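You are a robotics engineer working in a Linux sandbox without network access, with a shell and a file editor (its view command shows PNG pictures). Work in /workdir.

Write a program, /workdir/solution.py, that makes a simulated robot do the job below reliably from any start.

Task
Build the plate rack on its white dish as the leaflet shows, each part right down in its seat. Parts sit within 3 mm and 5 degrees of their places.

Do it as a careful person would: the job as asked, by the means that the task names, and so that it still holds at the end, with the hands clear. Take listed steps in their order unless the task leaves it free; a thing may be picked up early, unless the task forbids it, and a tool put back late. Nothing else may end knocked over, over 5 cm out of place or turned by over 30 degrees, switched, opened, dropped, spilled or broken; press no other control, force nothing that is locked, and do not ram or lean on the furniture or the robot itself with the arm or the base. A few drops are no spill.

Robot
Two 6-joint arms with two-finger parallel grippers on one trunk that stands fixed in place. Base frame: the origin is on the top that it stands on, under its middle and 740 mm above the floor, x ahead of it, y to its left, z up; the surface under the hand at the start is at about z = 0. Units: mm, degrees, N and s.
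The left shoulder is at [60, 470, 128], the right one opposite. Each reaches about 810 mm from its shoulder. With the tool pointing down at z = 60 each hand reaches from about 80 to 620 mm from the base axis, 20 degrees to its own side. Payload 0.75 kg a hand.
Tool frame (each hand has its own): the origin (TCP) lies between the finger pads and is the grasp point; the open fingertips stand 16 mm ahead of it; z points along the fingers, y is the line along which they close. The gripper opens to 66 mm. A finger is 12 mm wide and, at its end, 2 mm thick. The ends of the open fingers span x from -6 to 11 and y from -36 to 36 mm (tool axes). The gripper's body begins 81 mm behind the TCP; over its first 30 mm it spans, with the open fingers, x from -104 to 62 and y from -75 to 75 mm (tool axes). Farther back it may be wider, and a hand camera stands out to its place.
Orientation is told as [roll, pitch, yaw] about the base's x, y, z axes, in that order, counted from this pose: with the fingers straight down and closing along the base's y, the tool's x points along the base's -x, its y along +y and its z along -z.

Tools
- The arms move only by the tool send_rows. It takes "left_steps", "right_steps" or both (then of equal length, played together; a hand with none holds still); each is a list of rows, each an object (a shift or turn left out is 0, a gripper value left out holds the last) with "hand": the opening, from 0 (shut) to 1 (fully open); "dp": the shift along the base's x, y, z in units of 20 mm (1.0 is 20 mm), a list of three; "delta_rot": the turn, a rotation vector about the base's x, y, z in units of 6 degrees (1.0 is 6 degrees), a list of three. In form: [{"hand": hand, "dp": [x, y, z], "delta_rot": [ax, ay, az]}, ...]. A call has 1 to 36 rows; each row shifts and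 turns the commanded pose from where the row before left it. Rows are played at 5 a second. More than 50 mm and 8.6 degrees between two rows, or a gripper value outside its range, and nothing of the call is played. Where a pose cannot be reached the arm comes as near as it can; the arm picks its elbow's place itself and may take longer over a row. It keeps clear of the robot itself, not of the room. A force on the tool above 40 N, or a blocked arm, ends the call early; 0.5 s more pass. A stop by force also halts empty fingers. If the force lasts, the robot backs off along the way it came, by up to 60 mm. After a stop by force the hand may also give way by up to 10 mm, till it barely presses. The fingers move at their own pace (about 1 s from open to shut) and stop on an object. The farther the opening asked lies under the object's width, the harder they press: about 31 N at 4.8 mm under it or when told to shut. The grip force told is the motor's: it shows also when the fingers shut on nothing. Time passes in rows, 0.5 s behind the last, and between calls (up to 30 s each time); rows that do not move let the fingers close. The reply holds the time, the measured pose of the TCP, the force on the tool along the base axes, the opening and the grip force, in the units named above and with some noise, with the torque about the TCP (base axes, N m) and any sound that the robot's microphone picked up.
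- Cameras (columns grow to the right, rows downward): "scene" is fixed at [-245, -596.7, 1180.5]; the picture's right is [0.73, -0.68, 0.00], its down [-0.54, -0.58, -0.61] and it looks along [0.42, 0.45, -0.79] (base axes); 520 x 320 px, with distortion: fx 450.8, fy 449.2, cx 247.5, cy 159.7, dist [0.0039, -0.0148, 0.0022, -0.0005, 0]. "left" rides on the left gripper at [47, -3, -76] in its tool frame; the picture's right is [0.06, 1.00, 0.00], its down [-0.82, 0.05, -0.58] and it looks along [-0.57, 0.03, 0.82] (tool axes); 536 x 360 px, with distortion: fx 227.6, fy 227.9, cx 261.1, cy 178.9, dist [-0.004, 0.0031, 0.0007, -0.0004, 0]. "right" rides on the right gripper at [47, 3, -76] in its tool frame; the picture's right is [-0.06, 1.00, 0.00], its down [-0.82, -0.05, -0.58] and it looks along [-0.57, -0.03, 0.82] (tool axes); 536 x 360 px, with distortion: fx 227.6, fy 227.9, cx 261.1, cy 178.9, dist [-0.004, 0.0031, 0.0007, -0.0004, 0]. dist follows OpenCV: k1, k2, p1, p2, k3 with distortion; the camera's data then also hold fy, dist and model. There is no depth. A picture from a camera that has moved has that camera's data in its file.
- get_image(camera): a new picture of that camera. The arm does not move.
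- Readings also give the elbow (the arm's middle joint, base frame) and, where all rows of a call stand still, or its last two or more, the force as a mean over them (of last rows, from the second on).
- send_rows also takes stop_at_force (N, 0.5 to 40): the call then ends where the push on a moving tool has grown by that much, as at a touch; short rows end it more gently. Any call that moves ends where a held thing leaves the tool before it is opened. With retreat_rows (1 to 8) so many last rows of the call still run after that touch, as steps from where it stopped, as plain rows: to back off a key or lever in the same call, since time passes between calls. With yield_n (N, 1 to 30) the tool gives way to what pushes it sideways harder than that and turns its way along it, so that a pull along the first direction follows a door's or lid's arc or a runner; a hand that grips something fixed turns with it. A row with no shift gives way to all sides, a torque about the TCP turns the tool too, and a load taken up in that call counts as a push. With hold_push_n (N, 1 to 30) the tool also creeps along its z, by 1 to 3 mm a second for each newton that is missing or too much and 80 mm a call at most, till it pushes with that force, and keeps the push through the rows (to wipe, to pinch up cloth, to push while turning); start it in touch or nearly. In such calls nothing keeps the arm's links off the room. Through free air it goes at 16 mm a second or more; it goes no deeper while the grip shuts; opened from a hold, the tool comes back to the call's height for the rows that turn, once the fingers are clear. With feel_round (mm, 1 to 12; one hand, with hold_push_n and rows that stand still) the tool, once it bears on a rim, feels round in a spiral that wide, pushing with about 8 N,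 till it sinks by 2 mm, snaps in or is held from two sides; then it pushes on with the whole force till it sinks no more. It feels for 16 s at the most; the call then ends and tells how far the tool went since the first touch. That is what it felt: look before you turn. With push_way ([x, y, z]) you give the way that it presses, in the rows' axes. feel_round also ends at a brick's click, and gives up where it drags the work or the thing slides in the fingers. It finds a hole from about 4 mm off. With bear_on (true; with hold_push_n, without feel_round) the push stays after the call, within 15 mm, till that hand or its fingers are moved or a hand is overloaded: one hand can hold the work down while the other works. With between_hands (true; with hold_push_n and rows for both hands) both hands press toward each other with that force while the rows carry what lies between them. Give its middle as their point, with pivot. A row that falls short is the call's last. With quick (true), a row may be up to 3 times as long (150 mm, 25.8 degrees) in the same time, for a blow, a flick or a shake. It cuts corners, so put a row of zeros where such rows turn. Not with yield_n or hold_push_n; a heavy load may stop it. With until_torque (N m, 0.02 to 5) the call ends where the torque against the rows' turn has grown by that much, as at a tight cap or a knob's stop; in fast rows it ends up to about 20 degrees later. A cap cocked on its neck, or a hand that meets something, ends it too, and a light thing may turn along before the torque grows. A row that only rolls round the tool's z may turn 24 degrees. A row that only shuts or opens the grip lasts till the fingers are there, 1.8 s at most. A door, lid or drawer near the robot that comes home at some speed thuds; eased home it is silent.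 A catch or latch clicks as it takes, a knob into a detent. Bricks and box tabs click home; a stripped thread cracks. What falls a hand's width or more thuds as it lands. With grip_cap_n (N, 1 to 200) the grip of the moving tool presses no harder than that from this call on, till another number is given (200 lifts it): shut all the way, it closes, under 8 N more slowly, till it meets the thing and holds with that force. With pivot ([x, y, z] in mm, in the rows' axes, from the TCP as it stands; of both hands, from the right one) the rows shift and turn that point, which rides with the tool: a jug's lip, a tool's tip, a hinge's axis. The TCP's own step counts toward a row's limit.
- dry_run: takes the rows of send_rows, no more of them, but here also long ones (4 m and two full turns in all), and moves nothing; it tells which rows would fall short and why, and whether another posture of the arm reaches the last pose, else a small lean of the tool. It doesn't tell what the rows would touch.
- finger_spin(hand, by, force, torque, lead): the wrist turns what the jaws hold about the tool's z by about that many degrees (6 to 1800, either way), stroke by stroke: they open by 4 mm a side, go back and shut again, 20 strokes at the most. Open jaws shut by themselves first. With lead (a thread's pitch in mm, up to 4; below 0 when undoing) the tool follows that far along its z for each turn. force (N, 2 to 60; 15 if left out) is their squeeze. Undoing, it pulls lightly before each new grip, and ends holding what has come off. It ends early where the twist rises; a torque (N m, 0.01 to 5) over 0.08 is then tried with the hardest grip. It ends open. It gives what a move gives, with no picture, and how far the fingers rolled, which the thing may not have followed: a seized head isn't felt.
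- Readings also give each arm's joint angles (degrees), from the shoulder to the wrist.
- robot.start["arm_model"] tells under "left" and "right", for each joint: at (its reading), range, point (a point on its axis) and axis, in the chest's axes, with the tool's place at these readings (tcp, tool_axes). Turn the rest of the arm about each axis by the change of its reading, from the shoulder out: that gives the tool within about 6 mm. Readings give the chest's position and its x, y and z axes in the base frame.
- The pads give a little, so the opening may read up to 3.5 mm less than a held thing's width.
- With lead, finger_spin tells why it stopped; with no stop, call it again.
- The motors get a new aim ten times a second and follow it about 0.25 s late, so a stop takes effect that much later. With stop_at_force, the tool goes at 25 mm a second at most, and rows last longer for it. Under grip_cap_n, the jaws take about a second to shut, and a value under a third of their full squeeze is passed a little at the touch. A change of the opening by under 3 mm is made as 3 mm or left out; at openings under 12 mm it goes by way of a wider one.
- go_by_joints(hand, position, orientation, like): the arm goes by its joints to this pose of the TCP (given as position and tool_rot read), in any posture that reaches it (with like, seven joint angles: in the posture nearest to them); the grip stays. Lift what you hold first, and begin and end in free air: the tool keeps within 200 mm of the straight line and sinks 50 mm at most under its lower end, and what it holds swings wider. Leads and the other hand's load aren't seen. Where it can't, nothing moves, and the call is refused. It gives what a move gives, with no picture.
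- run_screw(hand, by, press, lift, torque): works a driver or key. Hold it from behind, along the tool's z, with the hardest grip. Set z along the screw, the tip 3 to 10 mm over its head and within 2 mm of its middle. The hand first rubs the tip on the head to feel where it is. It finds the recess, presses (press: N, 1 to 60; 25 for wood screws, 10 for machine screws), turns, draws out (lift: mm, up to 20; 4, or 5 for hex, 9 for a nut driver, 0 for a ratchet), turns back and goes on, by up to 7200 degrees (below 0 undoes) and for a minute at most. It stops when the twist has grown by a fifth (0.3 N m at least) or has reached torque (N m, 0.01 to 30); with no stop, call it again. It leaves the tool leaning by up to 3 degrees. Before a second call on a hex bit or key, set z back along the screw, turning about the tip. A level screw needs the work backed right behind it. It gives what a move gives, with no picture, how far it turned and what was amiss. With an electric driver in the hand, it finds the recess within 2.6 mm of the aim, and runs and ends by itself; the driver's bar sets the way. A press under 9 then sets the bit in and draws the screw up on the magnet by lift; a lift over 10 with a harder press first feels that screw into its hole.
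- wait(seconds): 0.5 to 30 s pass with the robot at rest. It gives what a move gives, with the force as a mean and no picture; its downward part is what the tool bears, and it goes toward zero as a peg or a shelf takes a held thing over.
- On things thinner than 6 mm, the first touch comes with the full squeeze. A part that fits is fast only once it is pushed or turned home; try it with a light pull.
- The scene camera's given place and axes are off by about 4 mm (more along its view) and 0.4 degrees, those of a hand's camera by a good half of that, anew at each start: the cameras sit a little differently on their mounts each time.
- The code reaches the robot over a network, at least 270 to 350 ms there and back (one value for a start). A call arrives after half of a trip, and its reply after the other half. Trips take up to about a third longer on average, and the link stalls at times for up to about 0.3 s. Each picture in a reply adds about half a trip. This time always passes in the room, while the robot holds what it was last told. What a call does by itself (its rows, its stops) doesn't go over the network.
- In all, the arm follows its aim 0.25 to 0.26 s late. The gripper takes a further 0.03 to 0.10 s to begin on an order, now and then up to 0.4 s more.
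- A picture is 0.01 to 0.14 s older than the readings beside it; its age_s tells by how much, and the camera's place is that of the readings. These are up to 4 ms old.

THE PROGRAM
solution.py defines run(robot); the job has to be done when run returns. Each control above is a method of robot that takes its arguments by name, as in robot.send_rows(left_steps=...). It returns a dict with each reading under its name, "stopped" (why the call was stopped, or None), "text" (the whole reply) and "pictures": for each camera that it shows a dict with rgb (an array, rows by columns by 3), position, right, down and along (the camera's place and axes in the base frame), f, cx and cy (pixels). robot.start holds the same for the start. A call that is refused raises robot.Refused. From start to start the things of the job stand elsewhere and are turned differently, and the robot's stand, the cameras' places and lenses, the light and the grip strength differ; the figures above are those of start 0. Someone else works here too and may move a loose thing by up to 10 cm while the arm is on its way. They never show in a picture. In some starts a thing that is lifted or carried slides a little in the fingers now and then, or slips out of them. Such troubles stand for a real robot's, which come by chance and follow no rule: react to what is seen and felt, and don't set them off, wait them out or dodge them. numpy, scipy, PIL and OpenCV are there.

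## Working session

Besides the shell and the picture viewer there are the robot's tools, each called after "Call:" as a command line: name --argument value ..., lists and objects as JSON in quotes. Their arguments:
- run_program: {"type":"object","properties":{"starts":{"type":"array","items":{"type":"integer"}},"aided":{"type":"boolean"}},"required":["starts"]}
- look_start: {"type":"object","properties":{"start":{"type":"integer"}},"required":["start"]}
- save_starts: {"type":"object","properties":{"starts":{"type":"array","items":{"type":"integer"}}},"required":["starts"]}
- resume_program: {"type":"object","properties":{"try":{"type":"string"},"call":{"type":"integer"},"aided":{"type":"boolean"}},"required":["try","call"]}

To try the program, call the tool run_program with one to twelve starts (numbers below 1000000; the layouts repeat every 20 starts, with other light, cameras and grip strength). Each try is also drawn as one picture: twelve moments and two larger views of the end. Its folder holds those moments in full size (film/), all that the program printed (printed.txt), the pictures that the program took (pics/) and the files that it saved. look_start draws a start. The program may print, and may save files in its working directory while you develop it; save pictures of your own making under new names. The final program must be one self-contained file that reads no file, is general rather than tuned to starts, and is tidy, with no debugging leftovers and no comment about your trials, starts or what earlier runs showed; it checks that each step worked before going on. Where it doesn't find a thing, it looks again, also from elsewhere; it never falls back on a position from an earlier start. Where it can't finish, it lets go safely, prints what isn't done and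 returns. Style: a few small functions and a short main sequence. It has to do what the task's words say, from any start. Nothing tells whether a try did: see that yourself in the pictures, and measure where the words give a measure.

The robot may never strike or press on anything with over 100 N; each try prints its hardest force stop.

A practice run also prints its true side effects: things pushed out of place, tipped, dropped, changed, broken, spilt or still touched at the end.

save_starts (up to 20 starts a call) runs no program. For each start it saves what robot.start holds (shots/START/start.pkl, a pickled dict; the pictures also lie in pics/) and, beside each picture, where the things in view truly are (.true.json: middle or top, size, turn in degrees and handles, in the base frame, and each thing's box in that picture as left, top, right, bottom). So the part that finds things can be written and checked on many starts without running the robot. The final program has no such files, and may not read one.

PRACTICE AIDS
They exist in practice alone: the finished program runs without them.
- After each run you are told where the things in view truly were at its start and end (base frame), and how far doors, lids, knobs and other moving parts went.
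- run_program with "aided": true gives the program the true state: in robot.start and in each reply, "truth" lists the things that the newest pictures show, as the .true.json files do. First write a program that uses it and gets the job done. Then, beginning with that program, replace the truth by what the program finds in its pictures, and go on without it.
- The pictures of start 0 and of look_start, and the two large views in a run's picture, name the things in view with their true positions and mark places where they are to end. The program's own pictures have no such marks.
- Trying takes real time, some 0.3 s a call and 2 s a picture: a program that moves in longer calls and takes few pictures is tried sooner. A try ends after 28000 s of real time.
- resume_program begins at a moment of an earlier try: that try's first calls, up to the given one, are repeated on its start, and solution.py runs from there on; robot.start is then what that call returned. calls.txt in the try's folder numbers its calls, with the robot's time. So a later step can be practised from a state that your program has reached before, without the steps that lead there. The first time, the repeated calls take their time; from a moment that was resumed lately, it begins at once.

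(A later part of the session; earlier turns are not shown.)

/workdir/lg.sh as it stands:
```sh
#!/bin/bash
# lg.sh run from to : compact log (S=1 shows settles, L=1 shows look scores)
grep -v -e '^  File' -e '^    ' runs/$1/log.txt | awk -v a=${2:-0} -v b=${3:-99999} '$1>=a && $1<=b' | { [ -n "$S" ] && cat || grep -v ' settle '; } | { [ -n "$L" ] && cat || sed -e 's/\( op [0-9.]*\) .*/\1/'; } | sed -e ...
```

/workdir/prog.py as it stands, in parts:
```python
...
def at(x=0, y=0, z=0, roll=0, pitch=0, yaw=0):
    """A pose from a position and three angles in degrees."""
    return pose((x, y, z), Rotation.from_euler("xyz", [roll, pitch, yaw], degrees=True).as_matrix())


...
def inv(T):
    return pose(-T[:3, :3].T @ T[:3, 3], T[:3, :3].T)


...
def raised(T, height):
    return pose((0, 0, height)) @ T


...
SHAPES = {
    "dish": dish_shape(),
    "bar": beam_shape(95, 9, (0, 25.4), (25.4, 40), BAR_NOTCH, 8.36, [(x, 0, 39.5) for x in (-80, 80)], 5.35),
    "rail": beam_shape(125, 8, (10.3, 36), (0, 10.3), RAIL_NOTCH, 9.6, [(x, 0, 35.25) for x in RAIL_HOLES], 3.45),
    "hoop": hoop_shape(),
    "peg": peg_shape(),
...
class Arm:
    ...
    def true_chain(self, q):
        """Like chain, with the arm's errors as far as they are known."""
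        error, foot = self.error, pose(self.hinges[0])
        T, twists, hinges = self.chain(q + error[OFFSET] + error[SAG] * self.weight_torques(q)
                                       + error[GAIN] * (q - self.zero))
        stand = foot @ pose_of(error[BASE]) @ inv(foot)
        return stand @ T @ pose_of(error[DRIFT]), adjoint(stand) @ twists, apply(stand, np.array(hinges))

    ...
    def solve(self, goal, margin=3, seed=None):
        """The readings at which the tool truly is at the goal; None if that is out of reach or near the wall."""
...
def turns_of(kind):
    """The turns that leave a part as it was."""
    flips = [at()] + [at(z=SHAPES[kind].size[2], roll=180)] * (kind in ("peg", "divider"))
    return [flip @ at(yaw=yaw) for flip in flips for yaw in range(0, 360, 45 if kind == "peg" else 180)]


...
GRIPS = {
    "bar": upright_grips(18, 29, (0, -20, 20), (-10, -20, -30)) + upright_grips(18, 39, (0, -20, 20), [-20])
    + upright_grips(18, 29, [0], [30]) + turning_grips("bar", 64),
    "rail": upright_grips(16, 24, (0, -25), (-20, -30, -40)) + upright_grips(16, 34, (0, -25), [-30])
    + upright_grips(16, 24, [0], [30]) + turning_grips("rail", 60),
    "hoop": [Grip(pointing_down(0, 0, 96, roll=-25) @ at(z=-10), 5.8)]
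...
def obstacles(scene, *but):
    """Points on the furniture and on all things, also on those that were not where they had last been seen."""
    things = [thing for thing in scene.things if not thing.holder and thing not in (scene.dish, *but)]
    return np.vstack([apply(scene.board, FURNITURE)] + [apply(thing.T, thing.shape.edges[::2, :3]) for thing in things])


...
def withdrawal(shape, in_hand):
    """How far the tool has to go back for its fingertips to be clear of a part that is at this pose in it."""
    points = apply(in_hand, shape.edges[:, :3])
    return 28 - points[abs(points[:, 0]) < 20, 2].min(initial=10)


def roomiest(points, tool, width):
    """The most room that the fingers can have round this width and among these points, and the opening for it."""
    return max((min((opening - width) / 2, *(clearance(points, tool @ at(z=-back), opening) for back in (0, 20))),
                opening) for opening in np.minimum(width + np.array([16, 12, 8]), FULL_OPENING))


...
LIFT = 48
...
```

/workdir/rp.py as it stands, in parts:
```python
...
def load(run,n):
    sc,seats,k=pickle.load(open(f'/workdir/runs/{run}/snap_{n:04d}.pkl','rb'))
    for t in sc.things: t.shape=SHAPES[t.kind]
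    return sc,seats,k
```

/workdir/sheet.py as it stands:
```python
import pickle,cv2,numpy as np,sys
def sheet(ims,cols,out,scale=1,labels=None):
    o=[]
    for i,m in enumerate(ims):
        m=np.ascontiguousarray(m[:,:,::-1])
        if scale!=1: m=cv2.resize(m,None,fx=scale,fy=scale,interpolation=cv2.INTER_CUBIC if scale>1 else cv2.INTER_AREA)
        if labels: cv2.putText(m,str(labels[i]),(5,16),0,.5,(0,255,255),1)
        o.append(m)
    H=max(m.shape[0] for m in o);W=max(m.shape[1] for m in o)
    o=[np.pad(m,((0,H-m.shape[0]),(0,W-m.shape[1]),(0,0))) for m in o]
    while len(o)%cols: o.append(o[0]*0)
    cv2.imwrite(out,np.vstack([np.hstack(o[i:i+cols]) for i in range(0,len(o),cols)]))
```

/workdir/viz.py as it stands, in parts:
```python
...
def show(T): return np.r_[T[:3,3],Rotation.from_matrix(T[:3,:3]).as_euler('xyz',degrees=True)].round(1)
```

```bash
cd /workdir && diff old/src_h/g_skills.py src/g_skills.py; diff old/src_h/d_arm.py src/d_arm.py; cat u2.py; cat st2.py; cat st.py; ls runs | tail -30; nproc
```

```text
139,140c139,140
< def lower(arm, goal, force=np.inf):
<     """Lowers the tool till it is at the goal, sinks no more or bears this force."""
---
> def lower(arm, goal):
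>     """Lowers the tool till it is at the goal, sinks no more or bears on something."""
145c145
<         if arm.tool()[2, 3] - goal[2, 3] < 1.2 or before - arm.tool()[2, 3] < 0.8 or arm.push > force:
---
>         if arm.tool()[2, 3] - goal[2, 3] < 1.2 or before - arm.tool()[2, 3] < 0.8 or arm.push > 5:
150,151c150,151
<     """Lowers a slender part in short steps, and no farther if its feet bear on the rim."""
<     for depth in (2, 5.5, 9):
---
>     """Lowers the held part in short steps, and no farther once it bears on something."""
>     for depth in np.arange(2, min(seat.depth - 2, 18), 3.5):
156c156
<     lower(arm, over(seat, turn, arm.held, 0.7), 5)
---
>     lower(arm, over(seat, turn, arm.held, 0.7))
160c160
<     """Lowers a block, and feels for the way in as long as that gets it deeper."""
---
>     """Feels for a block's way in as long as that gets it deeper, and presses it home."""
162d161
<     lower(arm, over(seat, turn, part, -2))
166a166,167
>     if seat.miss(part)[1] < 3.5:
>         lower(arm, over(seat, turn, part, -1.5))
180,182c181,182
<         if part.kind in SLENDER and seat.depth > 11:
<             thread_in(arm, seat, turn, nudge)
<         else:
---
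>         thread_in(arm, seat, turn, nudge)
>         if part.kind not in SLENDER:
70,71c70,71
<         T, twists, _ = self.chain(q + error[OFFSET] + error[SAG] * self.weight_torques(q)
<                                   + error[GAIN] * (q - self.zero))
---
>         T, twists, hinges = self.chain(q + error[OFFSET] + error[SAG] * self.weight_torques(q)
>                                        + error[GAIN] * (q - self.zero))
73c73
<         return stand @ T @ pose_of(error[DRIFT]), adjoint(stand) @ twists
---
>         return stand @ T @ pose_of(error[DRIFT]), adjoint(stand) @ twists, apply(stand, np.array(hinges))
83c83
<         T, joints = self.true_chain(q)
---
>         T, joints, _ = self.true_chain(q)
107c107
<         """The readings at which the tool truly is at the goal, or None if that is not well within reach."""
---
>         """The readings at which the tool truly is at the goal; None if that is out of reach or near the wall."""
114c114,115
<         return q if there and np.degrees(room.min()) > margin else None
---
>         off_the_wall = self.true_chain(q)[2][:, 1].max() < WALL - 55
>         return q if there and off_the_wall and np.degrees(room.min()) > margin else None
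from viz import *
import pickle,sys,time,prog
def mv(scene,move):
    arm,part,seat=move.arm,move.part,move.seat;grip=move.grip.tool
    a,b=part.T@move.take_turn@grip,seat.place()@move.set_turn@grip
    q1=arm.solve(a);q2=arm.solve(b)
    print('  ',seat.kind,scene.rack.index(seat) if seat in scene.rack else 'rest',arm.side,'grip',[g is move.grip for g in GRIPS[seat.kind]].index(True),'from',show(a@at(pitch=180)).round(),'to',show(b@at(pitch=180)).round(),np.degrees(q1).round(),np.degrees(q2).round(),
      'room',np.round(roomiest(obstacles(scene,part),a,move.grip.width)),np.round(roomiest(obstacles(scene,part),b,move.grip.width)),round(time.time()-T0[0],1));T0[0]=time.time()
    part.unseat();part.T=seat.place();seat.part,part.seat=part,seat
prog.carry_out=mv
T0=[time.time()]
if __name__=='__main__':
  for s in sys.argv[1:]:
    sc=pickle.load(open(f'v/sc{s}.pkl','rb'));print(s)
    for seat in sc.rack: fill(sc,seat)
import sys,re,glob
for pat in sys.argv[2:]:
  for f in sorted(glob.glob(f'runs/{pat}*/log.txt')):
    on=False;last=''
    for l in open(f):
        l=re.sub(r' +',' ',l).replace('[ ','[').replace(' ]',']');w=l.split()
        if '=== move' in l: on=w[4]==sys.argv[1]; n=0; on and print('\n'+f.split('/')[1][9:],w[0],w[5],w[-3][0],end=':')
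        if not on: continue
        if ' held ' in l and 'err' in l: last=l[l.index('dish:')+6:].split(']')[0].split(),l[l.index('err')+4:].strip()
        if ' sink ' in l: pre=last; fresh=True
        if w[2:3]==['entered']:
            if fresh: print('\n  err',pre[1],end=' '); fresh=False
            print(l[l.index('['):].strip().replace('] ',' ').replace(' ','/')[1:],end=' ')
        if w[2:3]==['lower']: print('L',l[l.index('['):].strip(),end=' ')
        if 'feel_round' in l: print('F',re.findall(r'touch: (\[.*?\])|: (\[.*?\])\'',l)[:1] and ''.join(re.findall(r'touch: (\[.*?\])|: (\[.*?\])\'',l)[0]).replace(',',''),end=' ')
        if 'after lower' in l: print('=>',*last[0][:2],last[0][4],l[l.index('['):].strip(),end='')
import sys,re,glob
# per insert: sequence of l(ower ok) / f(eel) / x (failed try)
kinds=sys.argv[1].split(',')
for pat in sys.argv[2:]:
  for f in sorted(glob.glob(f'runs/{pat}*/log.txt')):
    out=[];cur=None
    for l in open(f):
        w=l.split()
        if '=== move' in l: cur=[w[4][:3]+(w[5] if w[5][0]!='[' else '*')+w[-3][0]+':'] ; out.append(cur) if w[4] in kinds else 0
        elif cur is None: pass
        elif ' felt ' in l: cur.append('f')
        elif 'after lower' in l:
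            a=float(l.replace(']',' ').split()[-1]); cur.append('.' if a<5 else 'x%d'%a)
        elif 'SETBACK' in l: cur.append('!S')
    print(f.split('/')[1],' '.join(''.join(c) for c in out))
018_start36
018_start37
018_start38
018_start39
020_start31
021_start31
022_start40
022_start41
022_start42
022_start43
022_start44
022_start45
022_start47
022_start48
022_start50
022_start53
022_start54
022_start55
023_start46
023_start49
023_start56
023_start57
023_start60
023_start62
023_start67
023_start70
023_start72
023_start73
023_start74
023_start79
2
```

```bash
cd /workdir && python st.py bar,rail,cup,divider 022 023; python st2.py rail 022 | head -120
```

```text
022_start40 bar0l:. bar1l:. rai2r:fx11fx10fx11. rai3r:f. cup14r:f. div15r:.
022_start41 bar0l:f. bar1l:. rai2r:. rai3r:f. cup14r:x5f. div15r:.
022_start42 bar0l:. bar1l:. rai2r:. rai3r:. cup14r:. div15r:.
022_start43 bar0l:. bar1l:x5x5x6x5. rai2r:. rai3r:. cup14r:. div15r:.
022_start44 bar0l:. bar1l:. rai2r:f. rai3r:fx10f. cup14r:. div15r:.
022_start45 bar0l:. bar1l:. rai2r:ff. rai3r:. cup14r:. div15r:.
022_start47 bar0l:f. bar1l:. rai2l:ffx10ffx10ffx11ffx10ffx10ffx10ffx10ff!S rai2l:f. rai3r:. cup14r:f. div15r:.
022_start48 bar0l:x6. bar1l:. rai2r:. rai3r:f. cup14r:. div15r:.
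022_start50 bar0l:. bar1l:. rai2r:ffx10fx11f. rai3r:f. cup14r:f. div15r:.
022_start53 bar0l:. bar1l:f. rai2r:. rai3r:!S rai3r:fx14ff.
022_start54 bar0l:. bar*l:!S bar*l:. bar1l:. rai2r:ffx12ff. rai3r:. cup14r:f. div15r:.
022_start55 bar0l:f. bar1l:x6. rai2r:. rai3r:fff!S rai3r:. cup14r:. div15r:.
023_start46 bar0l:. bar1l:. rai2r:. rai3r:. cup14r:. div15r:!S
023_start49 bar0l:. bar1l:. rai2r:ff. rai3r:fx15ffx25ffx11fx24ffx11f. cup14r:. div15r:!S div15r:.
023_start56 bar0l:!S. bar0l:. bar1l:. rai2r:f. rai3r:ff. cup14r:. div15r:!S div15r:.
023_start57 bar0l:. bar1l:f. rai2r:. rai3r:ffx10f. cup14r:f. div15r:!S
023_start60 bar0l:. bar1l:x5. rai2r:ff. rai3r:f. cup14r:!S cup14r:. div15r:!S div15r:.
023_start62 bar0l:fx8. bar1l:. rai2r:ff. rai3r:fx8fx5 cup14r:. div15r:.
023_start67 bar0l:. bar1l:. rai2l:fff. rai3l:f. cup14r:!S cup14r:. div15r:!S
023_start70 bar0l:. bar1l:f. rai2r:f. rai3r:fx7fx10fx10. cup14r:f. div15r:.
023_start72 bar0l:. bar1l:. rai2r:fx8fx6fx10. rai3r:fx8. cup14r:. div15r:!S div15r:.
023_start73 bar0l:. bar1l:. rai2r:. rai3r:f. cup14r:!S cup14r: div15r:!S div15r:.
023_start74 bar0l:. cup14r:. div15r:!S div15r:.
023_start79 bar0l:fx6. bar1l:. rai2l:. rai3l:. cup14r:f. div15r:!S div15r:.

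40 82 2 r:L [0.2 4. 12.6] 16.0 L [0.4 4.5 12.5] 15.7 F [0 0 -1] 'feel_round': 2.5} ['the right tool went since the first touch: [0.3 -6.6 -0.2] => [-45.2 37.2 -0.2 [2.1 11.]L [0.3 3.1 11.9] 13.6 L [0.4 3.6 11.8] 17.3 F [0 0 -1] 'feel_round': 2.5} ['the right tool went since the first touch: [0.3 -5.7 0.1] => [-44.6 37.3 -0.2 [2.6 10.3]L [1.2 4.8 12.8] 10.7 L [1.2 6.1 12.3] 12.7 F [0 0 -1] 'feel_round': 2.5} ['the right tool went since the first touch: [0.2 1.5 0.0] => [-44.5 46.9 -0.4 [8.2 11.1]L [0.3 -1.2 2.4] 8.7 L [0.5 -0.9 2.5] 5.7 => [-45.4 38.9 -0.6 [0.8 1.6]
40 153 3 r:L [-0.1 0.2 11.5] 15.8 L [0.6 1.9 10.5] 12.1 L [0.6 1.7 10.2] 15.8 F [0 0 -1] 'feel_round': 2.5} ['the right tool went since the first touch: [-0.7 -1.8 -9.3] => [46.6 38.4 -0.2 [1. 0.9]
41 88 2 r:L [0.4 0.3 3.1] 5.9 L [0.5 0.8 3.3] 2.6 => [-44.9 40.1 -0.6 [1.5 2.]
41 117 3 r:L [0. 0.6 11.8] 14.9 L [0.1 0.4 11.5] 16.6 F [0 0 -1] 'feel_round': 2.5} ['the right tool went since the first touch: [-0.8 -1.3 -9.0] => [46.6 38.4 -0.1 [0.6 0.6]
42 85 2 r:L [1.1 0.3 2.7] 3.9 L [1.1 0.5 2.6] 8.4 => [-45.9 39.3 -0.2 [0.8 1.1]
42 112 3 r:L [-0.2 1.8 11.9] 13.6 L [0.9 -0.6 2.4] 6.8 L [0.9 -0.3 2.4] 8.7 => [45.6 38.8 -0.3 [0.3 1.1]
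43 123 2 r:L [0.8 0.5 3.8] 9.6 L [1. 1. 3.6] 12.0 => [-45.2 38.9 -0.1 [1.3 1.5]
43 150 3 r:L [0.5 -0.2 3.1] 3.5 L [0.2 -0.1 2.7] 9.2 => [46.2 38.8 -0.2 [0.2 0.7]
44 79 2 r:L [0.8 0.8 12.3] 17.0 L [0.9 0.6 11.8] 16.3 F [0 0 -1] 'feel_round': 2.5} ['the right tool went since the first touch: [-0.9 -1.6 -9.1] => [-45.6 38.2 -0.2 [0.6 1.2]
44 106 3 r:L [0.7 2.5 12.3] 12.5 L [0.6 3. 12.1] 15.7 F [0 0 -1] 'feel_round': 2.5} ['the right tool went since the first touch: [0.0 -3.5 -0.6] => [47.2 39.1 -0.2 [1.3 10.9]L [0.5 1. 11.8] 17.9 L [0.5 0.9 11.5] 18.0 F [0 0 -1] 'feel_round': 2.5} ['the right tool went since the first touch: [-1.1 -1.6 -9.1] => [46.5 38.6 -0.3 [0.2 0.9]
45 86 2 r:L [0.1 1.1 11.9] 17.9 L [0.5 1.4 12.1] 17.1 F [0 0 -1] 'feel_round': 2.5} ['the right tool went since the first touch: [-1.0 -2.4 -9.8] F [0 0 -1] 'feel_round': 2.5} ['the right tool went since the first touch: [-2.2 0.8 -0.7] => [-47.1 39.7 -0.3 [1.6 1.5]
45 117 3 r:L [-0.5 1. 6.7] 11.4 L [0. 0.3 2.3] 8.2 L [0.1 0.4 2.3] 12.3 => [46.2 39.9 -0.4 [1. 1.1]
47 83 2 l:L [1.4 -2.7 12.1] 18.6 L [1.7 -3.3 12.1] 19.4 F [0 0 -1] 'feel_round': 2.5} ['the left tool went since the first touch: [0.2 -1.2 -0.5] F [0 0 -1] 'feel_round': 2.5} ['the left tool went since the first touch: [-0.1 2.2 -0.3] => [-44.5 34. 0. [5.3 10.6]L [1.5 -2. 11.9] 15.1 L [1.4 -3. 11.7] 17.1 F [0 0 -1] 'feel_round': 2.5} ['the left tool went since the first touch: [0.4 -0.7 -0.7] F [0 0 -1] 'feel_round': 2.5} ['the left tool went since the first touch: [0.2 -0.4 -0.8] => [-43.9 30.7 -0.1 [8.4 10.3]L [1.2 -2.4 11.6] 14.7 L [1.5 -3.3 11.4] 16.4 F [0 0 -1] 'feel_round': 2.5} ['the left tool went since the first touch: [0.3 -1.0 -0.6] F [0 0 -1] 'feel_round': 2.5} ['the left tool went since the first touch: [0.1 -0.5 -0.8] => [-43.8 29.9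 -0.3 [9.2 11.]L [1.8 -1.1 11.7] 17.3 L [1.8 -2.7 11.4] 18.4 F [0 0 -1] 'feel_round': 2.5} ['the left tool went since the first touch: [0.3 -1.2 -0.6] F [0 0 -1] 'feel_round': 2.5} ['the left tool went since the first touch: [0.2 -1.4 -0.7] => [-43.9 29.2 -0.1 [9.7 10.3]L [1.5 -3. 11.8] 14.6 L [1.2 -3.7 12.] 17.3 F [0 0 -1] 'feel_round': 2.5} ['the left tool went since the first touch: [0.6 -2.0 -0.5] F [0 0 -1] 'feel_round': 2.5} ['the left tool went since the first touch: [0.2 -1.3 -0.9] => [-44.4 26.9 0.2 [12. 10.8]L [1.5 -3.3 11.2] 16.1 L [1.6 -3.7 11.4] 15.7 F [0 0 -1] 'feel_round': 2.5} ['the left tool went since the first touch: [0.2 -1.0 -0.7] F [0 0 -1] 'feel_round': 2.5} ['the left tool went since the first touch: [0.1 -0.4 -1.1] => [-43.8 29.2 0.2 [9.7 10.5]L [1.9 -2.5 11.4] 13.8 L [1.9 -3. 11.3] 15.7 F [0 0 -1] 'feel_round': 2.5} ['the left tool went since the first touch: [0.2 -1.3 -1.1] F [0 0 -1] 'feel_round': 2.5} ['the left tool went since the first touch: [0.1 0.7 -1.3] => [-43.6 28.7 -0.3 [10.3 10.1]L [2. -3.2 11.1] 13.8 L [1.8 -3.8 10.8] 16.2 F [0 0 -1] 'feel_round': 2.5} ['the left tool went since the first touch: [0.2 -1.0 -1.9] F [0 0 -1] 'feel_round': 2.5} ['the left tool went since the first touch: [0.1 -0.4 -1.2] 
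47 227 2 l:L [1.9 -0.2 11.7] 20.6 L [2.1 -0.5 11.8] 20.5 F [0 0 -1] 'feel_round': 2.5} ['the left tool went since the first touch: [-1.8 3.0 -10.1] => [-44.6 38.8 0. [1.2 0.5]
47 256 3 r:L [0.3 -0. 3.3] 5.5 L [0.4 0.2 3.2] 9.9 => [47.3 38.8 -0.1 [1.2 1.2]
48 93 2 r:L [1.2 0.3 12.] 17.2 L [1.3 -0. 3.3] 9.7 L [1.5 0.2 3.3] 8.7 => [-45.7 39.7 -0.2 [1.1 1.5]
48 120 3 r:L [0.4 -0.3 12.2] 16.2 L [0.8 -0.2 12.] 16.7 F [0 0 -1] 'feel_round': 2.5} ['the right tool went since the first touch: [-0.9 -1.5 -9.2] => [45.9 38.5 -0.3 [0.6 1.4]
50 82 2 r:L [0.2 2.3 15.4] 18.3 L [1. 3.1 11.6] 13.4 L [1. 3.4 11.5] 15.1 F [0 0 -1] 'feel_round': 2.5} ['the right tool went since the first touch: [0.4 -5.4 -0.9] F [0 0 -1] 'feel_round': 2.5} ['the right tool went since the first touch: [-1.5 -5.3 -1.9] => [-45.2 31.7 0.8 [6.9 10.7]L [1.1 2.5 12.6] 12.5 L [1.2 3.7 12.1] 12.6 F [0 0 -1] 'feel_round': 2.5} ['the right tool went since the first touch: [0.3 -4.2 -0.4] => [-44.6 38.9 -0.2 [1.2 11.]L [0.8 0.6 11.5] 17.0 L [1.1 0.5 11.] 15.4 F [0 0 -1] 'feel_round': 2.5} ['the right tool went since the first touch: [-0.8 -1.3 -9.1] => [-45.7 37.5 -0.2 [1.1 0.8]
50 137 3 r:L [1. 1.9 12.7] 15.1 L [1.1 2.3 12.6] 15.1 F [0 0 -1] 'feel_round': 2.5} ['the right tool went since the first touch: [0.1 -4.1 -10.6] => [46.8 37.8 -0.3 [1.1 0.9]
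53 80 2 r:L [1.2 -0.6 2.1] 4.3 L [1.2 -0.3 2.1] 2.0 => [-44.5 38.6 -0.2 [1.1 0.2]
53 105 3 r:
53 129 3 r:L [1. -0.4 14.2] 15.5 L [1.5 0.4 13.9] 17.5 F [0 0 -1] 'feel_round': 2.5} ['the right tool went since the first touch: [-0.2 -1.0 -4.3] => [47.2 39.8 -4. [2.4 14.8]L [1.9 0.5 13.] 14.1 L [2.3 0.6 13.] 16.4 F [0 0 -1] 'feel_round': 2.5} ['the right tool went since the first touch: [-4.1 -0.8 -7.4] F [0 0 -1] 'feel_round': 2.5} ['the right tool went since the first touch: [-1.2 -0.6 -3.8] => [45.8 40. -0.1 [1.2 0.7]
54 120 2 r:L [1.1 3. 12.2] 12.4 L [1.2 3.2 12.2] 13.6 F [0 0 -1] 'feel_round': 2.5} ['the right tool went since the first touch: [0.5 -3.6 -0.3] F [0 0 -1] 'feel_round': 2.5} ['the right tool went since the first touch: [0.2 -1.8 -0.8] => [-44.8 39.7 -0.5 [1.4 12.3]L [0.7 0.2 11.8] 16.1 L [1.3 -0. 11.5] 18.5 F [0 0 -1] 'feel_round': 2.5} ['the right tool went since the first touch: [-1.0 -1.1 -9.1] F [0 0 -1] 'feel_round': 2.5} ['the right tool went since the first touch: [-1.7 -2.5 -0.7] => [-47.3 35.8 0.2 [3.3 1.3]
54 169 3 r:L [0.5 -0.9 2.4] 5.7 L [0.5 -0.7 2.4] 2.1 => [46.4 39. -0.4 [0.3 1.2]
55 99 2 r:L [0.6 0.9 3.3] 3.5 L [0.6 1. 2.4] 6.7 L [0.6 1. 2.4] 5.8 => [-45.1 38.2 -0.4 [1. 1.3]
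55 128 3 r:L [2.1 1. 15.9] 16.8 L [3. 1.2 15.9] 19.2 F [0 0 -1] 'feel_round': 2.5} ['the right tool went since the first touch: [-4.2 -5.0 -4.4] F [0 0 -1] 'feel_round': 2.5} ['the right tool went since the first touch: [-0.1 3.9 -10.7] F [0 0 -1] 'feel_round': 2.5} ['the right tool went since the first touch: [-1.6 0.0 -0.8] 
55 175 3 r:L [-0.5 -0.2 2.7] 2.2 L [-0.5 -0.1 2.4] 5.6 => [46. 38.7 -0.2 [0.5 0.9]
```

```bash
cd /workdir && python st2.py rail 023 | sed -e "s/F \[0 0 -1\] 'feel_round': 2.5} \['the [a-z]* tool went since the first touch: /F/g" | cut -c1-330; cat st3.py
```

```text
46 85 2 r:
  err [-0.8 -0.9 2.] 0.8/23.7/0.4 0.6/18.7/0.5 0.7/14.1/1.5 0.6/11.7/0.7 0.2/9.5/1.8 L [0.4 0.1 2.6] 3.8 L [0.5 -0.1 1.] 9.2 L [0.6 0.2 3.2] 10.8 => [-44.8 38.8 -0.4 [1.2 1.6]
46 119 3 r:
  err [0.8 -2. 0.9] 0.8/22.7/0.2 0.9/17.2/0.0 0.9/16.7/-2.0 0.4/10.9/1.3 0.8/9.6/-1.6 L [0.2 -0.3 1.8] 2.9 L [0.4 -0.6 0.1] 1.9 L [0.6 -0.4 2.3] 4.0 => [47.3 38.9 -0.3 [1.3 0.5]
49 84 2 r:
  err [-1.7 -0.5 2.8] 1.4/20.9/-0.8 1.1/18.5/0.5 0.5/15.8/-0.1 0.6/12.3/1.4 1.3/12.2/10.3 F[0.0 -0.9 -9.4] F[-5.4 -1.4 -0.9] => [-50.9 38.7 -0.1 [5.2 1.6]
49 121 3 r:
  err [1.2 -1.2 1.9] 0.6/24.1/2.3 1.3/21.4/5.2 F[0.7 -0.7 -5.5] => [47.9 39.8 -0.3 [2.7 15.8]
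  err [0.3 -1.9 1.] 1./25.9/5.6 F[-2.0 1.4 -8.0] F[0.0 -1.7 -0.5] => [45.2 43.2 -4. [4.8 25.3]
  err [0.2 -2.2 1.1] 1.9/26.1/7.7 F[-4.1 3.0 -14.6] F[0.1 -2.7 -0.4] => [43.2 42.7 -0.2 [5.2 11.6]
  err [1.3 -2. 1.2] 0.4/25.6/3.9 1.2/22.4/1.8 1.1/18.3/5.3 F[-0.2 -3.6 -0.7] => [45.7 37. -4. [3.1 24.5]
  err [0.5 -2.5 2.3] 3.2/26.3/6.9 F[-4.3 1.5 -14.7] F[-0.5 -3.0 -0.8] => [43.3 41.6 -0.3 [4. 11.7]
  err [0.4 -2. 1.7] 2.7/21.5/1.1 2.6/19./1.6 2.7/16.5/-0.5 2.5/11.2/2.0 2.3/10.7/6.5 F[-0.1 -1.0 -9.6] L [-1.2 -1.2 5.4] -2.1 => [44.9 38.3 -0.3 [1.2 4.8]
56 121 2 r:
  err [-1.5 -1. 1.9] 0.6/22.4/0.3 0.4/19./0.9 0.6/14.7/0.5 0.3/11.7/-0.5 1.4/11.8/8.1 F[0.0 -0.7 -9.6] L [0.6 0.3 4.2] -2.3 => [-45.8 39.1 -0.1 [0.6 2.3]
56 153 3 r:
  err [0.4 -1.8 1.4] 1.4/20.7/0.1 0.9/18.7/1.0 0.5/15.8/0.9 0.9/12.5/1.3 0.5/11.1/3.7 L [0.7 0.1 9.3] 16.3 F[-0.3 -0.7 -9.0] F[-1.5 -0.8 -0.4] => [45.6 38.3 -0.3 [1. 1.5]
57 85 2 r:
  err [-1.7 -2.2 0.7] 0.8/23./0.9 1.1/19.6/-0.4 1.3/15.2/2.2 0.8/13./1.6 1.6/5.7/0.6 L [-0.7 0.3 1.6] 2.9 L [-0.6 0.1 1.1] 2.6 L [-0.3 0.3 2.6] 8.3 => [-45.5 37.9 -0. [1. 0.8]
57 118 3 r:
  err [0.3 -1.7 0.8] 1.3/23.4/4.5 F[-0.1 1.5 -12.1] F[0.1 -3.4 -0.6] => [47.5 39.4 -0. [1.9 10.6]
  err [-1. -0.7 0.8] 0.6/23.9/-0.2 0.7/19.4/0.1 0.5/15.1/1.0 0.9/14.8/9.6 F[-1.5 -0.5 -13.2] L [-0.4 1. 4.4] -3.4 => [46. 39.2 -0.1 [0.8 2.6]
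60 95 2 r:
  err [-1.3 -1.1 2.2] 0.4/23.2/0.0 0.8/18.8/0.9 0.3/15.6/-0.1 0.6/12.1/1.8 0.9/11.5/9.0 F[0.3 -1.8 -10.0] F[0.3 -0.1 -0.8] => [-45.1 39.1 0.1 [1.7 1.8]
60 127 3 r:
  err [0.5 -0.6 1.5] 0.6/21.9/1.7 0.3/18.8/0.3 0.9/15.5/0.5 0.5/10.9/2.6 0.3/10.5/6.7 F[-0.2 -1.1 -9.5] L [0.6 -0.4 5.2] -0.9 => [46.9 39.6 -0.2 [1.2 4.1]
62 99 2 r:
  err [-0.9 -1.1 1.7] 0.9/22.5/-0.1 0.2/19.7/1.0 0.3/15.4/0.1 0.3/11.1/1.9 0.9/11.3/8.1 F[-0.7 -3.5 -10.5] F[-2.6 0.0 -0.9] => [-47.2 38.6 -0.1 [1.3 0.9]
62 132 3 r:
  err [1.5 -1.2 1.5] 1.3/22.2/0.5 0.6/19.1/1.0 0.9/15.3/0.3 1.5/12.2/-0.1 1.5/10.9/4.5 F[-0.5 -3.3 -10.5] L [0.6 0.3 9.1] -0.4 => [46.7 39.8 0.3 [1.5 8.4]
  err [0.5 -0.5 1.1] 0.9/23.2/0.8 2.2/16.7/-0.7 0.8/13.5/0.5 0.8/12.1/0.8 1./10.4/2.5 L [-0.2 1. 8.7] 11.3 F[-0.3 -1.5 -9.3] L [-0.2 1.2 6.8] -2.7 => [46.5 40.4 0.1 [2. 5.5]
67 83 2 l:
  err [-0.4 0.5 0.3] 0.8/23.1/1.6 2./16.9/-0.9 1.5/15.3/1.8 1.3/14.5/6.3 F[1.5 -0.5 -6.6] F[2.1 5.3 -0.8] F[0.9 3.5 -0.9] => [-41.6 44.6 0. [7.4 1.1]
67 121 3 l:
  err [0.2 -1.8 1.3] 1.3/21.3/-0.2 0.9/18.2/0.6 1.6/14.7/3.1 1.5/13.8/2.8 1.4/10.4/7.1 F[1.3 1.7 -9.6] L [2.6 -0.3 5.9] -1.5 => [47.6 40.4 0.2 [2.6 4.7]
70 85 2 r:
  err [-0.7 -0.1 1.6] 0.9/23./0.3 0.7/19.4/0.4 0.6/16./0.9 0.7/12.7/1.3 0.9/7.4/1.2 L [0.4 1.4 4.4] 10.4 F[0.1 -0.3 -5.1] L [1. 1.9 4.3] -0.1 => [-45.2 39.1 0.1 [1.2 3.1]
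70 117 3 r:
  err [-0.3 -1.1 0.8] 1.3/21.8/-0.1 1.7/17.2/-0.2 0.4/14./0.3 2.2/14.7/-1.2 1.9/11./6.8 F[-0.2 -2.2 -11.0] L [-0.1 0.8 8.1] -2.1 => [46.1 39.4 0.4 [0.8 7.8]
  err [-1.1 -1.1 0.8] 0.9/24.3/0.0 0.9/17.1/0.5 0.9/15.8/-0.4 1.6/12.5/1.1 1.8/10.8/9.4 F[0.1 -2.4 -1.1] => [46.2 39.1 -0.1 [0.8 10.6]
  err [-1.4 -0.5 0.9] 2.9/24.5/0.9 2./18.3/-0.1 1.9/14.1/-0.2 2.3/11.8/1.3 2.3/10.9/2.3 L [-0.2 2.7 9.1] 12.0 F[0.1 -3.3 -1.0] => [45.7 38.6 -0.1 [1. 10.5]
  err [-1.6 -1.5 0.8] 1.4/22.3/0.2 2.2/18.7/0.1 1.3/15.8/0.2 0.9/12.4/-0.1 1.4/8.7/0.5 L [-0.7 -0.4 0.9] 1.4 L [-0.5 -0.7 1.7] 5.0 L [-0.1 -0.5 1.7] 5.3 => [45.9 39.3 -0.3 [0.8 1.1]
72 91 2 r:
  err [-0.7 -1.8 1.2] 0.3/23.5/0.3 0.3/19./0.3 1./15.5/0.6 0.6/11.5/-0.1 0.7/8.8/3.4 L [0.4 0.8 5.1] 12.4 F[-1.8 -1.6 -4.0] L [0.2 1.3 8.7] -1.7 => [-45.7 40. 0.2 [1.4 8.]
  err [0.1 -2.1 0.4] 0.5/22.2/1.5 0.4/17.8/-0.5 0.7/17.2/1.2 0.6/11.4/1.3 0.6/10.1/5.4 F[-0.4 -0.7 -9.7] L [0.5 0.8 7.] -1.9 => [-45.6 40.6 -0.3 [2. 6.]
  err [-0.3 -2.9 0.] 1./21.8/-0.6 0.9/19.3/0.7 2./16.5/1.5 1.2/11.8/2.5 2.4/10.7/6.7 F[0.1 -5.0 -1.0] => [-46.1 34.4 0.1 [4.4 10.8]
  err [-0.4 -2.3 0.9] 1.5/20.4/-0.5 1.5/19.8/-0.1 1./16.7/0.3 1.1/13.3/0.2 1.2/10.3/2.4 L [-0. -1. 0.] 4.0 L [0.1 -0.7 2.1] 9.6 => [-46.1 38.1 -0.5 [0.9 1.4]
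72 170 3 r:
  err [1.3 -2.5 1.1] 0.9/22.1/0.8 1.1/19.3/0.9 0.9/14.3/0.9 0.7/11.2/1.4 0.7/10.6/3.9 L [0.4 -0.4 9.2] 13.5 F[-0.8 -1.2 -8.9] L [0.5 0.5 9.3] -1.9 => [47.1 40. 0.4 [1.9 8.1]
  err [1.2 -2.4 2.] 0.8/23.6/0.7 0.5/18./-0.3 0.3/14.5/0.7 0.6/11.3/-0.8 0.3/10.8/3.0 L [0. 0.1 2.6] 3.0 L [0.1 -0. 1.1] 2.8 L [0.2 -0. 3.2] 10.9 => [46.8 39.4 -0.3 [1.2 1.4]
73 84 2 r:
  err [-1.1 -1.8 0.8] 0.6/22.5/0.2 0.3/18.9/1.0 0.3/15.4/0.4 0.6/11.4/1.1 1./8.6/2.4 L [0.4 0.1 0.2] 3.6 L [0.5 0.1 2.2] 5.7 => [-45.3 38.5 -0.1 [0.6 0.9]
73 117 3 r:
  err [0.3 -1. 0.7] 0.8/20.7/0.7 0.5/20.3/-0.6 0.4/14.9/0.3 0.6/11./0.3 1./10.8/6.4 F[0.3 -0.7 -9.7] L [0.6 0.1 3.8] -2.4 => [46.6 38.9 -0.1 [0.4 2.3]
79 109 2 l:
  err [-0.5 -1. 0.1] 1./20.9/0.3 0.9/18.9/0.5 1./15.1/-0.1 1./12.1/0.6 1./9.1/0.2 L [-0.1 -0.2 0.1] 2.0 L [0.9 -0.9 2.2] 4.1 => [-45.3 39.5 -0. [1.3 0.4]
79 141 3 l:
  err [0.8 -0.7 0.8] 1.2/20.8/-0.6 1.5/17./-0.1 0.4/14.6/-0.3 0.8/12.3/0.4 1.5/10.2/1.1 L [-0.1 -0.1 0.6] 1.1 L [-0.1 -0.2 2.4] 4.8 => [46. 41. -0.1 [2.1 0.6]
import sys,re,glob
for pat in sys.argv[2:]:
  for f in sorted(glob.glob(f'runs/{pat}*/log.txt')):
    on=False;last='';out=''
    for l in open(f):
        l=re.sub(r' +',' ',l).replace('[ ','[');w=l.split()
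        if '=== move' in l:
            if on and 'X' in out: print(out)
            on=w[4]==sys.argv[1]; out=' '.join([f.split('/')[1][4:],w[0],w[5],w[-3][0]])
        if not on: continue
        if ' held ' in l and 'err' in l: last=l[l.index('dish:')+6:].split(']')[0].split(),l[l.index('err')+4:].strip(),l[l.index('true')+5:].split(']')[0]
        if ' sink ' in l: sink=l[l.index('['):].strip().split()[:2]; pre=last; fresh=True
        if ' entered ' in l:
            if fresh: out+='\n   sink %s %s err %s in'%(*sink,pre[1]); fresh=False
            out+=' '+l[l.index('['):].strip()
        if 'after lower' in l: out+=' => %s true %s %s'%(' '.join(last[0][:2]+last[0][3:5]),last[2],'X' if float(l.replace(']',' ').split()[-1])>5 else '')
```

```bash
cd /workdir && export OMP_NUM_THREADS=1 && ./lg.sh 023_start74 0 70 | cut -c1-200 | grep -v guess | tail -40; ls runs/023_start74/snap* | head; grep "=== move" runs/022_start54/log.txt | head -5; cat viz.py
```

```text
52 156 entered 5.5 [1.6 3.5] 0.0
53 158 lower [1.1 0.8 0.3] -0.2
54 160 lower [1.1 -0.5 0.5] 1.0
55 160 look l [312.2 -63.3 52.1 179.8 20.1 -179.8] op 17.5  bar held [11.8 -0.2 28.7 179.9 -20 179.9] dish: [1.5 -61.8 5.4 0.1 -0.2 -0 ] true [305 -62 42] yaw 0.0 tilt 0 err [1.9 0.2 -0.6]
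55 160 after lower [1.6 -0.4]
55 160 > let_go
59 169 look l [286.7 -64.2 115.2 -179.9 19.8 -179.7] op 66.0  bar [309.8 -63.3 21.4 0 0.2 0.4] dish: [0.3 -61.4 5.6 0 0.2 0.1] true [305 -62 42] yaw 0.0 tilt 0 err [0.9 0.6 -0.4]
59 169 check bar 0.6 -0.1 1 lean 0.2
59 169 > next_move
59 169 TROUBLE in next_move no arm can bring a bar to its seat
59 169 > next_move
59 169 TROUBLE in next_move no arm can bring a bar to its seat
59 169 > next_move
59 169 TROUBLE in next_move no arm can bring a bar to its seat
59 169 > next_move
59 169 TROUBLE in next_move no arm can bring a bar to its seat
59 169 > next_move
59 169 TROUBLE in next_move no arm can bring a bar to its seat
59 169 > next_move
59 169 TROUBLE in next_move no arm can bring a bar to its seat
59 169 > next_move
59 169 TROUBLE in next_move no arm can bring a bar to its seat
59 169 > next_move
59 169 TROUBLE in next_move no arm can bring a bar to its seat
59 169 > next_move
59 169 TROUBLE in next_move no arm can bring a bar to its seat
59 169 > next_move
59 169 TROUBLE in next_move no arm can bring a bar to its seat
59 169 IMPASSE a bar could not be set
59 169 > next_move
59 169 === move peg 12 right grip 0
59 169 > approach
59 169 travel room 30 height 200 2
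60 206 travel room 30 height 177 2
62 210 look r [442.9 -383.2 174.6 -179.6 9.7 179.8] op 66.0  peg [456.1 -385 20.1 -0.1 -0.4 -90 ] dish: [145.2 -383.7 4.5 -0 -0.4 -90.2] true [451 -383 75] yaw -90.0 tilt 0 err [-0.2 -0.4 0.5]
66 217 look r [446.8 -383.7 156.6 -179.7 9.8 -179.8] op 26.0  peg [455.8 -385 20.1 -0.1 -0.4 -90 ] dish: [145.2 -383.7 4.4 -0.1 -0.4 -90.2] true [451 -383 75] yaw -90.0 tilt 0 err [-0.2 -0.3 0.4]
68 220 look r [455.7 -384.1 102.1 -179.8 9.5 180 ] op 26.0  peg [455.7 -385.1 20.1 -0.3 -0.4 -90 ] dish: [145.2 -383.7 4.4 -0.3 -0.4 -90.2] true [451 -383 75] yaw -90.0 tilt 0 err [-0.1 -0.3 0.4]
68 220 > grasp
69 223 grasp off [-0.9 0 -0.6] [0 -0.1 -0 ] op 8.5
69 223 > lift
runs/023_start74/snap_0026.pkl
runs/023_start74/snap_0059.pkl
runs/023_start74/snap_0090.pkl
runs/023_start74/snap_0118.pkl
runs/023_start74/snap_0144.pkl
  26    64 === move bar 0 left grip 1
  53   157 === move bar [435.1 313.6 111.1 132.   90.   39.5] left grip 15
  65   204 === move bar [ 497.6  254.9  111.2 -174.7   90.    47.6] left grip 16
  93   294 === move bar 1 left grip 2
 120   358 === move rail 2 right grip 0
from prog import *
from sheet import sheet
np.set_printoptions(suppress=True,linewidth=200,precision=2)
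def overlay(scene,view,s=2,things=None):
    m=cv2.resize(np.clip(view.image**.8*230,0,255).astype(np.uint8),None,fx=s,fy=s,interpolation=cv2.INTER_CUBIC)
    C=inv(view.camera());placed={t:(t.shape,C@t.world()) for t in scene.known()};out={}
    for t in things or placed:
        e=visible_edges(view,*placed[t],[p for k,p in placed.items() if k is not t])
        if len(e[0])<1: continue
        off,su=edges_across(view,*e[:5],3);q=(su*np.exp(-.5*(off/.8)**2)).max(1);out[t]=(len(q),q.mean())
        for (u,w),c in zip(e[0],q): cv2.circle(m,(int((u+.5)*s),int((w+.5)*s)),1 if s>=2 else 0,(0,255,0) if c>.2 else (255,0,255),-1)
    return m,out
def show(T): return np.r_[T[:3,3],Rotation.from_matrix(T[:3,:3]).as_euler('xyz',degrees=True)].round(1)
```

View /workdir/shots/14/pics/000_scene.png

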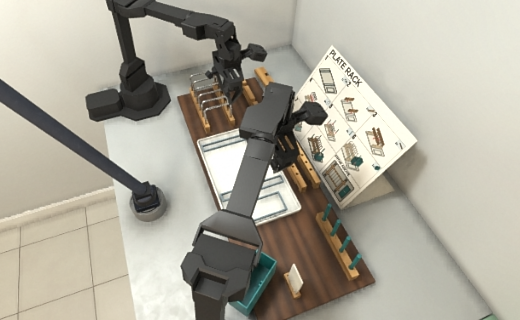

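```bash
cd /workdir && export OMP_NUM_THREADS=1 && cat > u9.py <<'E'
from viz import *
import pickle,sys,prog
sc=pickle.load(open(f'runs/{sys.argv[1]}/snap_%04d.pkl'%int(sys.argv[2]),'rb'));kind=sys.argv[3]
for t in sc.things: t.shape=SHAPES[t.kind]
print('board',show(sc.board))
for part in [t for t in sc.things if t.kind==kind and not t.seat]:
    print('part',show(part.T),part.lost)
    pts=obstacles(sc,part)
    for r,grip in enumerate(GRIPS[kind]):
        for arm in sc.arms:
            for k,turn in enumerate(turns_of(kind)):
                tool=part.T@turn@grip.tool
                if tool[2,2]>-0.42: continue
                back=at(z=-withdrawal(SHAPES[kind],inv(grip.tool))-20)
                prog.WALL=9999;q=arm.solve(tool);ok=[arm.solve(a,seed=q) is not None for a in (raised(tool,LIFT),tool@back)] if q is not None else None;prog.WALL=575
                if q is None: continue
                H=arm.true_chain(q)[2]
                print(r,arm.side,k,show(tool@at(pitch=180)),np.degrees(q).round(),ok,'ymax',H[:,1].max().round(),'room',np.round(roomiest(pts,tool,grip.width),1))
E
python u9.py 023_start74 59 bar
```

```text
board [308.6  -1.   16.   -0.    0.    0.3]
part [528.7 377.5   7.8  90.1   0.3  93. ] False
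15 left 0 [545.1 447.6  20.9  -0.1 -30.3 -86.9] [  -8.   35.   84.   31.   69. -111.] [True, True] ymax 548.0 room [ 0. 56.]
16 left 0 [545.1 447.6  20.9   0.1  30.3  93.1] [-8. 35. 83. 31. 69. 69.] [True, True] ymax 548.0 room [ 0. 56.]
17 left 0 [552.3 309.8  21.7   0.1 -29.7  92.9] [ 28.  51.  53. -27.  93. 122.] [True, True] ymax 472.0 room [ 0. 56.]
18 left 0 [552.3 309.8  21.7  -0.1  29.7 -87.1] [ 28.  51.  54. -27.  92. -57.] [True, True] ymax 472.0 room [ 0. 56.]
```

```bash
cd /workdir && for r in runs/*_start14 runs/*_start34 runs/*_start54; do echo $r; grep -A14 "=== move bar \[" $r/log.txt | grep -e "===" -e "look" -e '!!' -e SETB | cut -c1-110 | head -8; done; python - <<'E'
import json
for x in json.load(open('/workdir/shots/14/pics/000_scene.true.json'))['things']: print(x)
E
```

```text
runs/008_start14
runs/017_start14
  74   256 === move bar [473.7 272.5 110.7 122.9  90.    0. ] left grip 12
  76   290 look l [539.6 472.5  70.7 177.4  29.6  91.7] op 65.5 bar:145/0.48
  79   295 look l [541.7 466.7  51.3 178.3  29.9  92. ] op 55.7 bar:138/0.44
  82   300 look l [541.7 448.3  20.7 179.4  30.   93. ] op 55.7 bar:123/0.37
runs/018_start34
  60   171 === move bar [468.4 377.4 111.2 125.5  90.   18.2] left grip 15
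  63   189 look l [ 543.7  471.7   67.4 -179.7   30.2   93.4] op 66.0 bar:143/0.52
  67   195 look l [ 545.   462.5   49.6 -179.8   29.9   93.2] op 51.9 bar:136/0.50
  69   198 look l [546.  447.9  20.3 179.9  29.8  93.2] op 51.9 bar:117/0.45
runs/022_start54
  53   157 === move bar [435.1 313.6 111.1 132.   90.   39.5] left grip 15
  56   177 look l [ 540.3  473.2   68.4 -179.4   30.1   92.9] op 66.0 
  56   177 SETBACK the bar is not seen where it should be
  57   177 !! stopped in row 6 (left hand): the arm was blocked; the commanded pose is now the measured one []
  59   184 look l [476.8 416.7 226.1 179.3  -9.9  89.2] op 66.0 dis:145/0.24 hoo:137/0.45 rai:83/0.44 rai:81/0
  65   204 === move bar [ 497.6  254.9  111.2 -174.7   90.    47.6] left grip 16
  68   244 look l [576.  412.6  63.5 179.1 -31.3 -86.1] op 66.0 bar:69/0.41
  71   248 look l [574.4 402.3  50.2 179.  -31.  -85.3] op 55.9 bar:70/0.39
{'name': 'cross bar', 'centre': [437.0, 312.0, 36.0], 'size': [190.0, 18.0, 40.0], 'yaw': -90.0, 'tilt': 0, 'foot_top_z': [16.0, 56.0], 'box': [242, 79, 258, 106]}
{'name': 'cross bar', 'centre': [545.0, 378.0, 9.0], 'size': [190.0, 18.0, 40.0], 'yaw': -87.0, 'tilt': 90, 'foot_top_z': [0.0, 18.0], 'box': [254, 66, 275, 88]}
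{'name': 'long rail', 'centre': [446.0, -1.0, 34.0], 'size': [250.0, 16.0, 36.0], 'yaw': -90.0, 'tilt': 0, 'foot_top_z': [16.0, 52.0], 'box': [277, 138, 306, 194]}
{'name': 'long rail', 'centre': [492.0, -1.0, 34.0], 'size': [250.0, 16.0, 36.0], 'yaw': -90.0, 'tilt': 0, 'foot_top_z': [16.0, 52.0], 'box': [285, 136, 321, 189]}
{'name': 'plate hoop', 'centre': [291.0, 404.0, 69.0], 'size': [6.0, 98.0, 99.0], 'yaw': -90.0, 'tilt': 0, 'foot_top_z': [20.0, 119.0], 'box': [190, 70, 217, 91]}
{'name': 'plate hoop', 'centre': [291.0, 368.0, 69.0], 'size': [6.0, 98.0, 99.0], 'yaw': -90.0, 'tilt': 0, 'foot_top_z': [20.0, 119.0], 'box': [192, 77, 219, 97]}
{'name': 'plate hoop', 'centre': [291.0, 332.0, 69.0], 'size': [6.0, 98.0, 99.0], 'yaw': -90.0, 'tilt': 0, 'foot_top_z': [20.0, 119.0], 'box': [195, 82, 222, 104]}
{'name': 'plate hoop', 'centre': [291.0, 296.0, 69.0], 'size': [6.0, 98.0, 99.0], 'yaw': -90.0, 'tilt': 0, 'foot_top_z': [20.0, 119.0], 'box': [198, 89, 225, 110]}
{'name': 'plate hoop', 'centre': [291.0, 260.0, 69.0], 'size': [6.0, 98.0, 99.0], 'yaw': -90.0, 'tilt': 0, 'foot_top_z': [20.0, 119.0], 'box': [201, 96, 229, 117]}
{'name': 'plate hoop', 'centre': [291.0, 224.0, 69.0], 'size': [6.0, 98.0, 99.0], 'yaw': -90.0, 'tilt': 0, 'foot_top_z': [20.0, 119.0], 'box': [203, 103, 232, 125]}
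{'name': 'glass peg', 'centre': [451.0, -239.0, 75.0], 'size': [10.0, 10.0, 110.0], 'yaw': -90.0, 'tilt': 0, 'foot_top_z': [20.0, 130.0], 'box': [322, 204, 331, 221]}
{'name': 'glass peg', 'centre': [451.0, -287.0, 75.0], 'size': [10.0, 10.0, 110.0], 'yaw': -90.0, 'tilt': 0, 'foot_top_z': [20.0, 130.0], 'box': [330, 219, 341, 236]}
{'name': 'glass peg', 'centre': [451.0, -335.0, 75.0], 'size': [10.0, 10.0, 110.0], 'yaw': -90.0, 'tilt': 0, 'foot_top_z': [20.0, 130.0], 'box': [339, 236, 351, 253]}
{'name': 'glass peg', 'centre': [451.0, -383.0, 75.0], 'size': [10.0, 10.0, 110.0], 'yaw': -90.0, 'tilt': 0, 'foot_top_z': [20.0, 130.0], 'box': [349, 253, 362, 270]}
{'name': 'cutlery cup', 'centre': [201.0, -333.0, 59.0], 'size': [56.0, 130.0, 85.0], 'yaw': -54.0, 'tilt': 0, 'foot_top_z': [16.0, 101.0], 'box': [228, 249, 277, 317]}
{'name': 'cup divider', 'centre': [299.0, -366.0, 66.0], 'size': [49.0, 4.0, 100.0], 'yaw': -90.0, 'tilt': 3, 'foot_top_z': [16.0, 116.0], 'box': [288, 264, 303, 294]}grep: runs/008_start14/log.txt: No such file or directory
```

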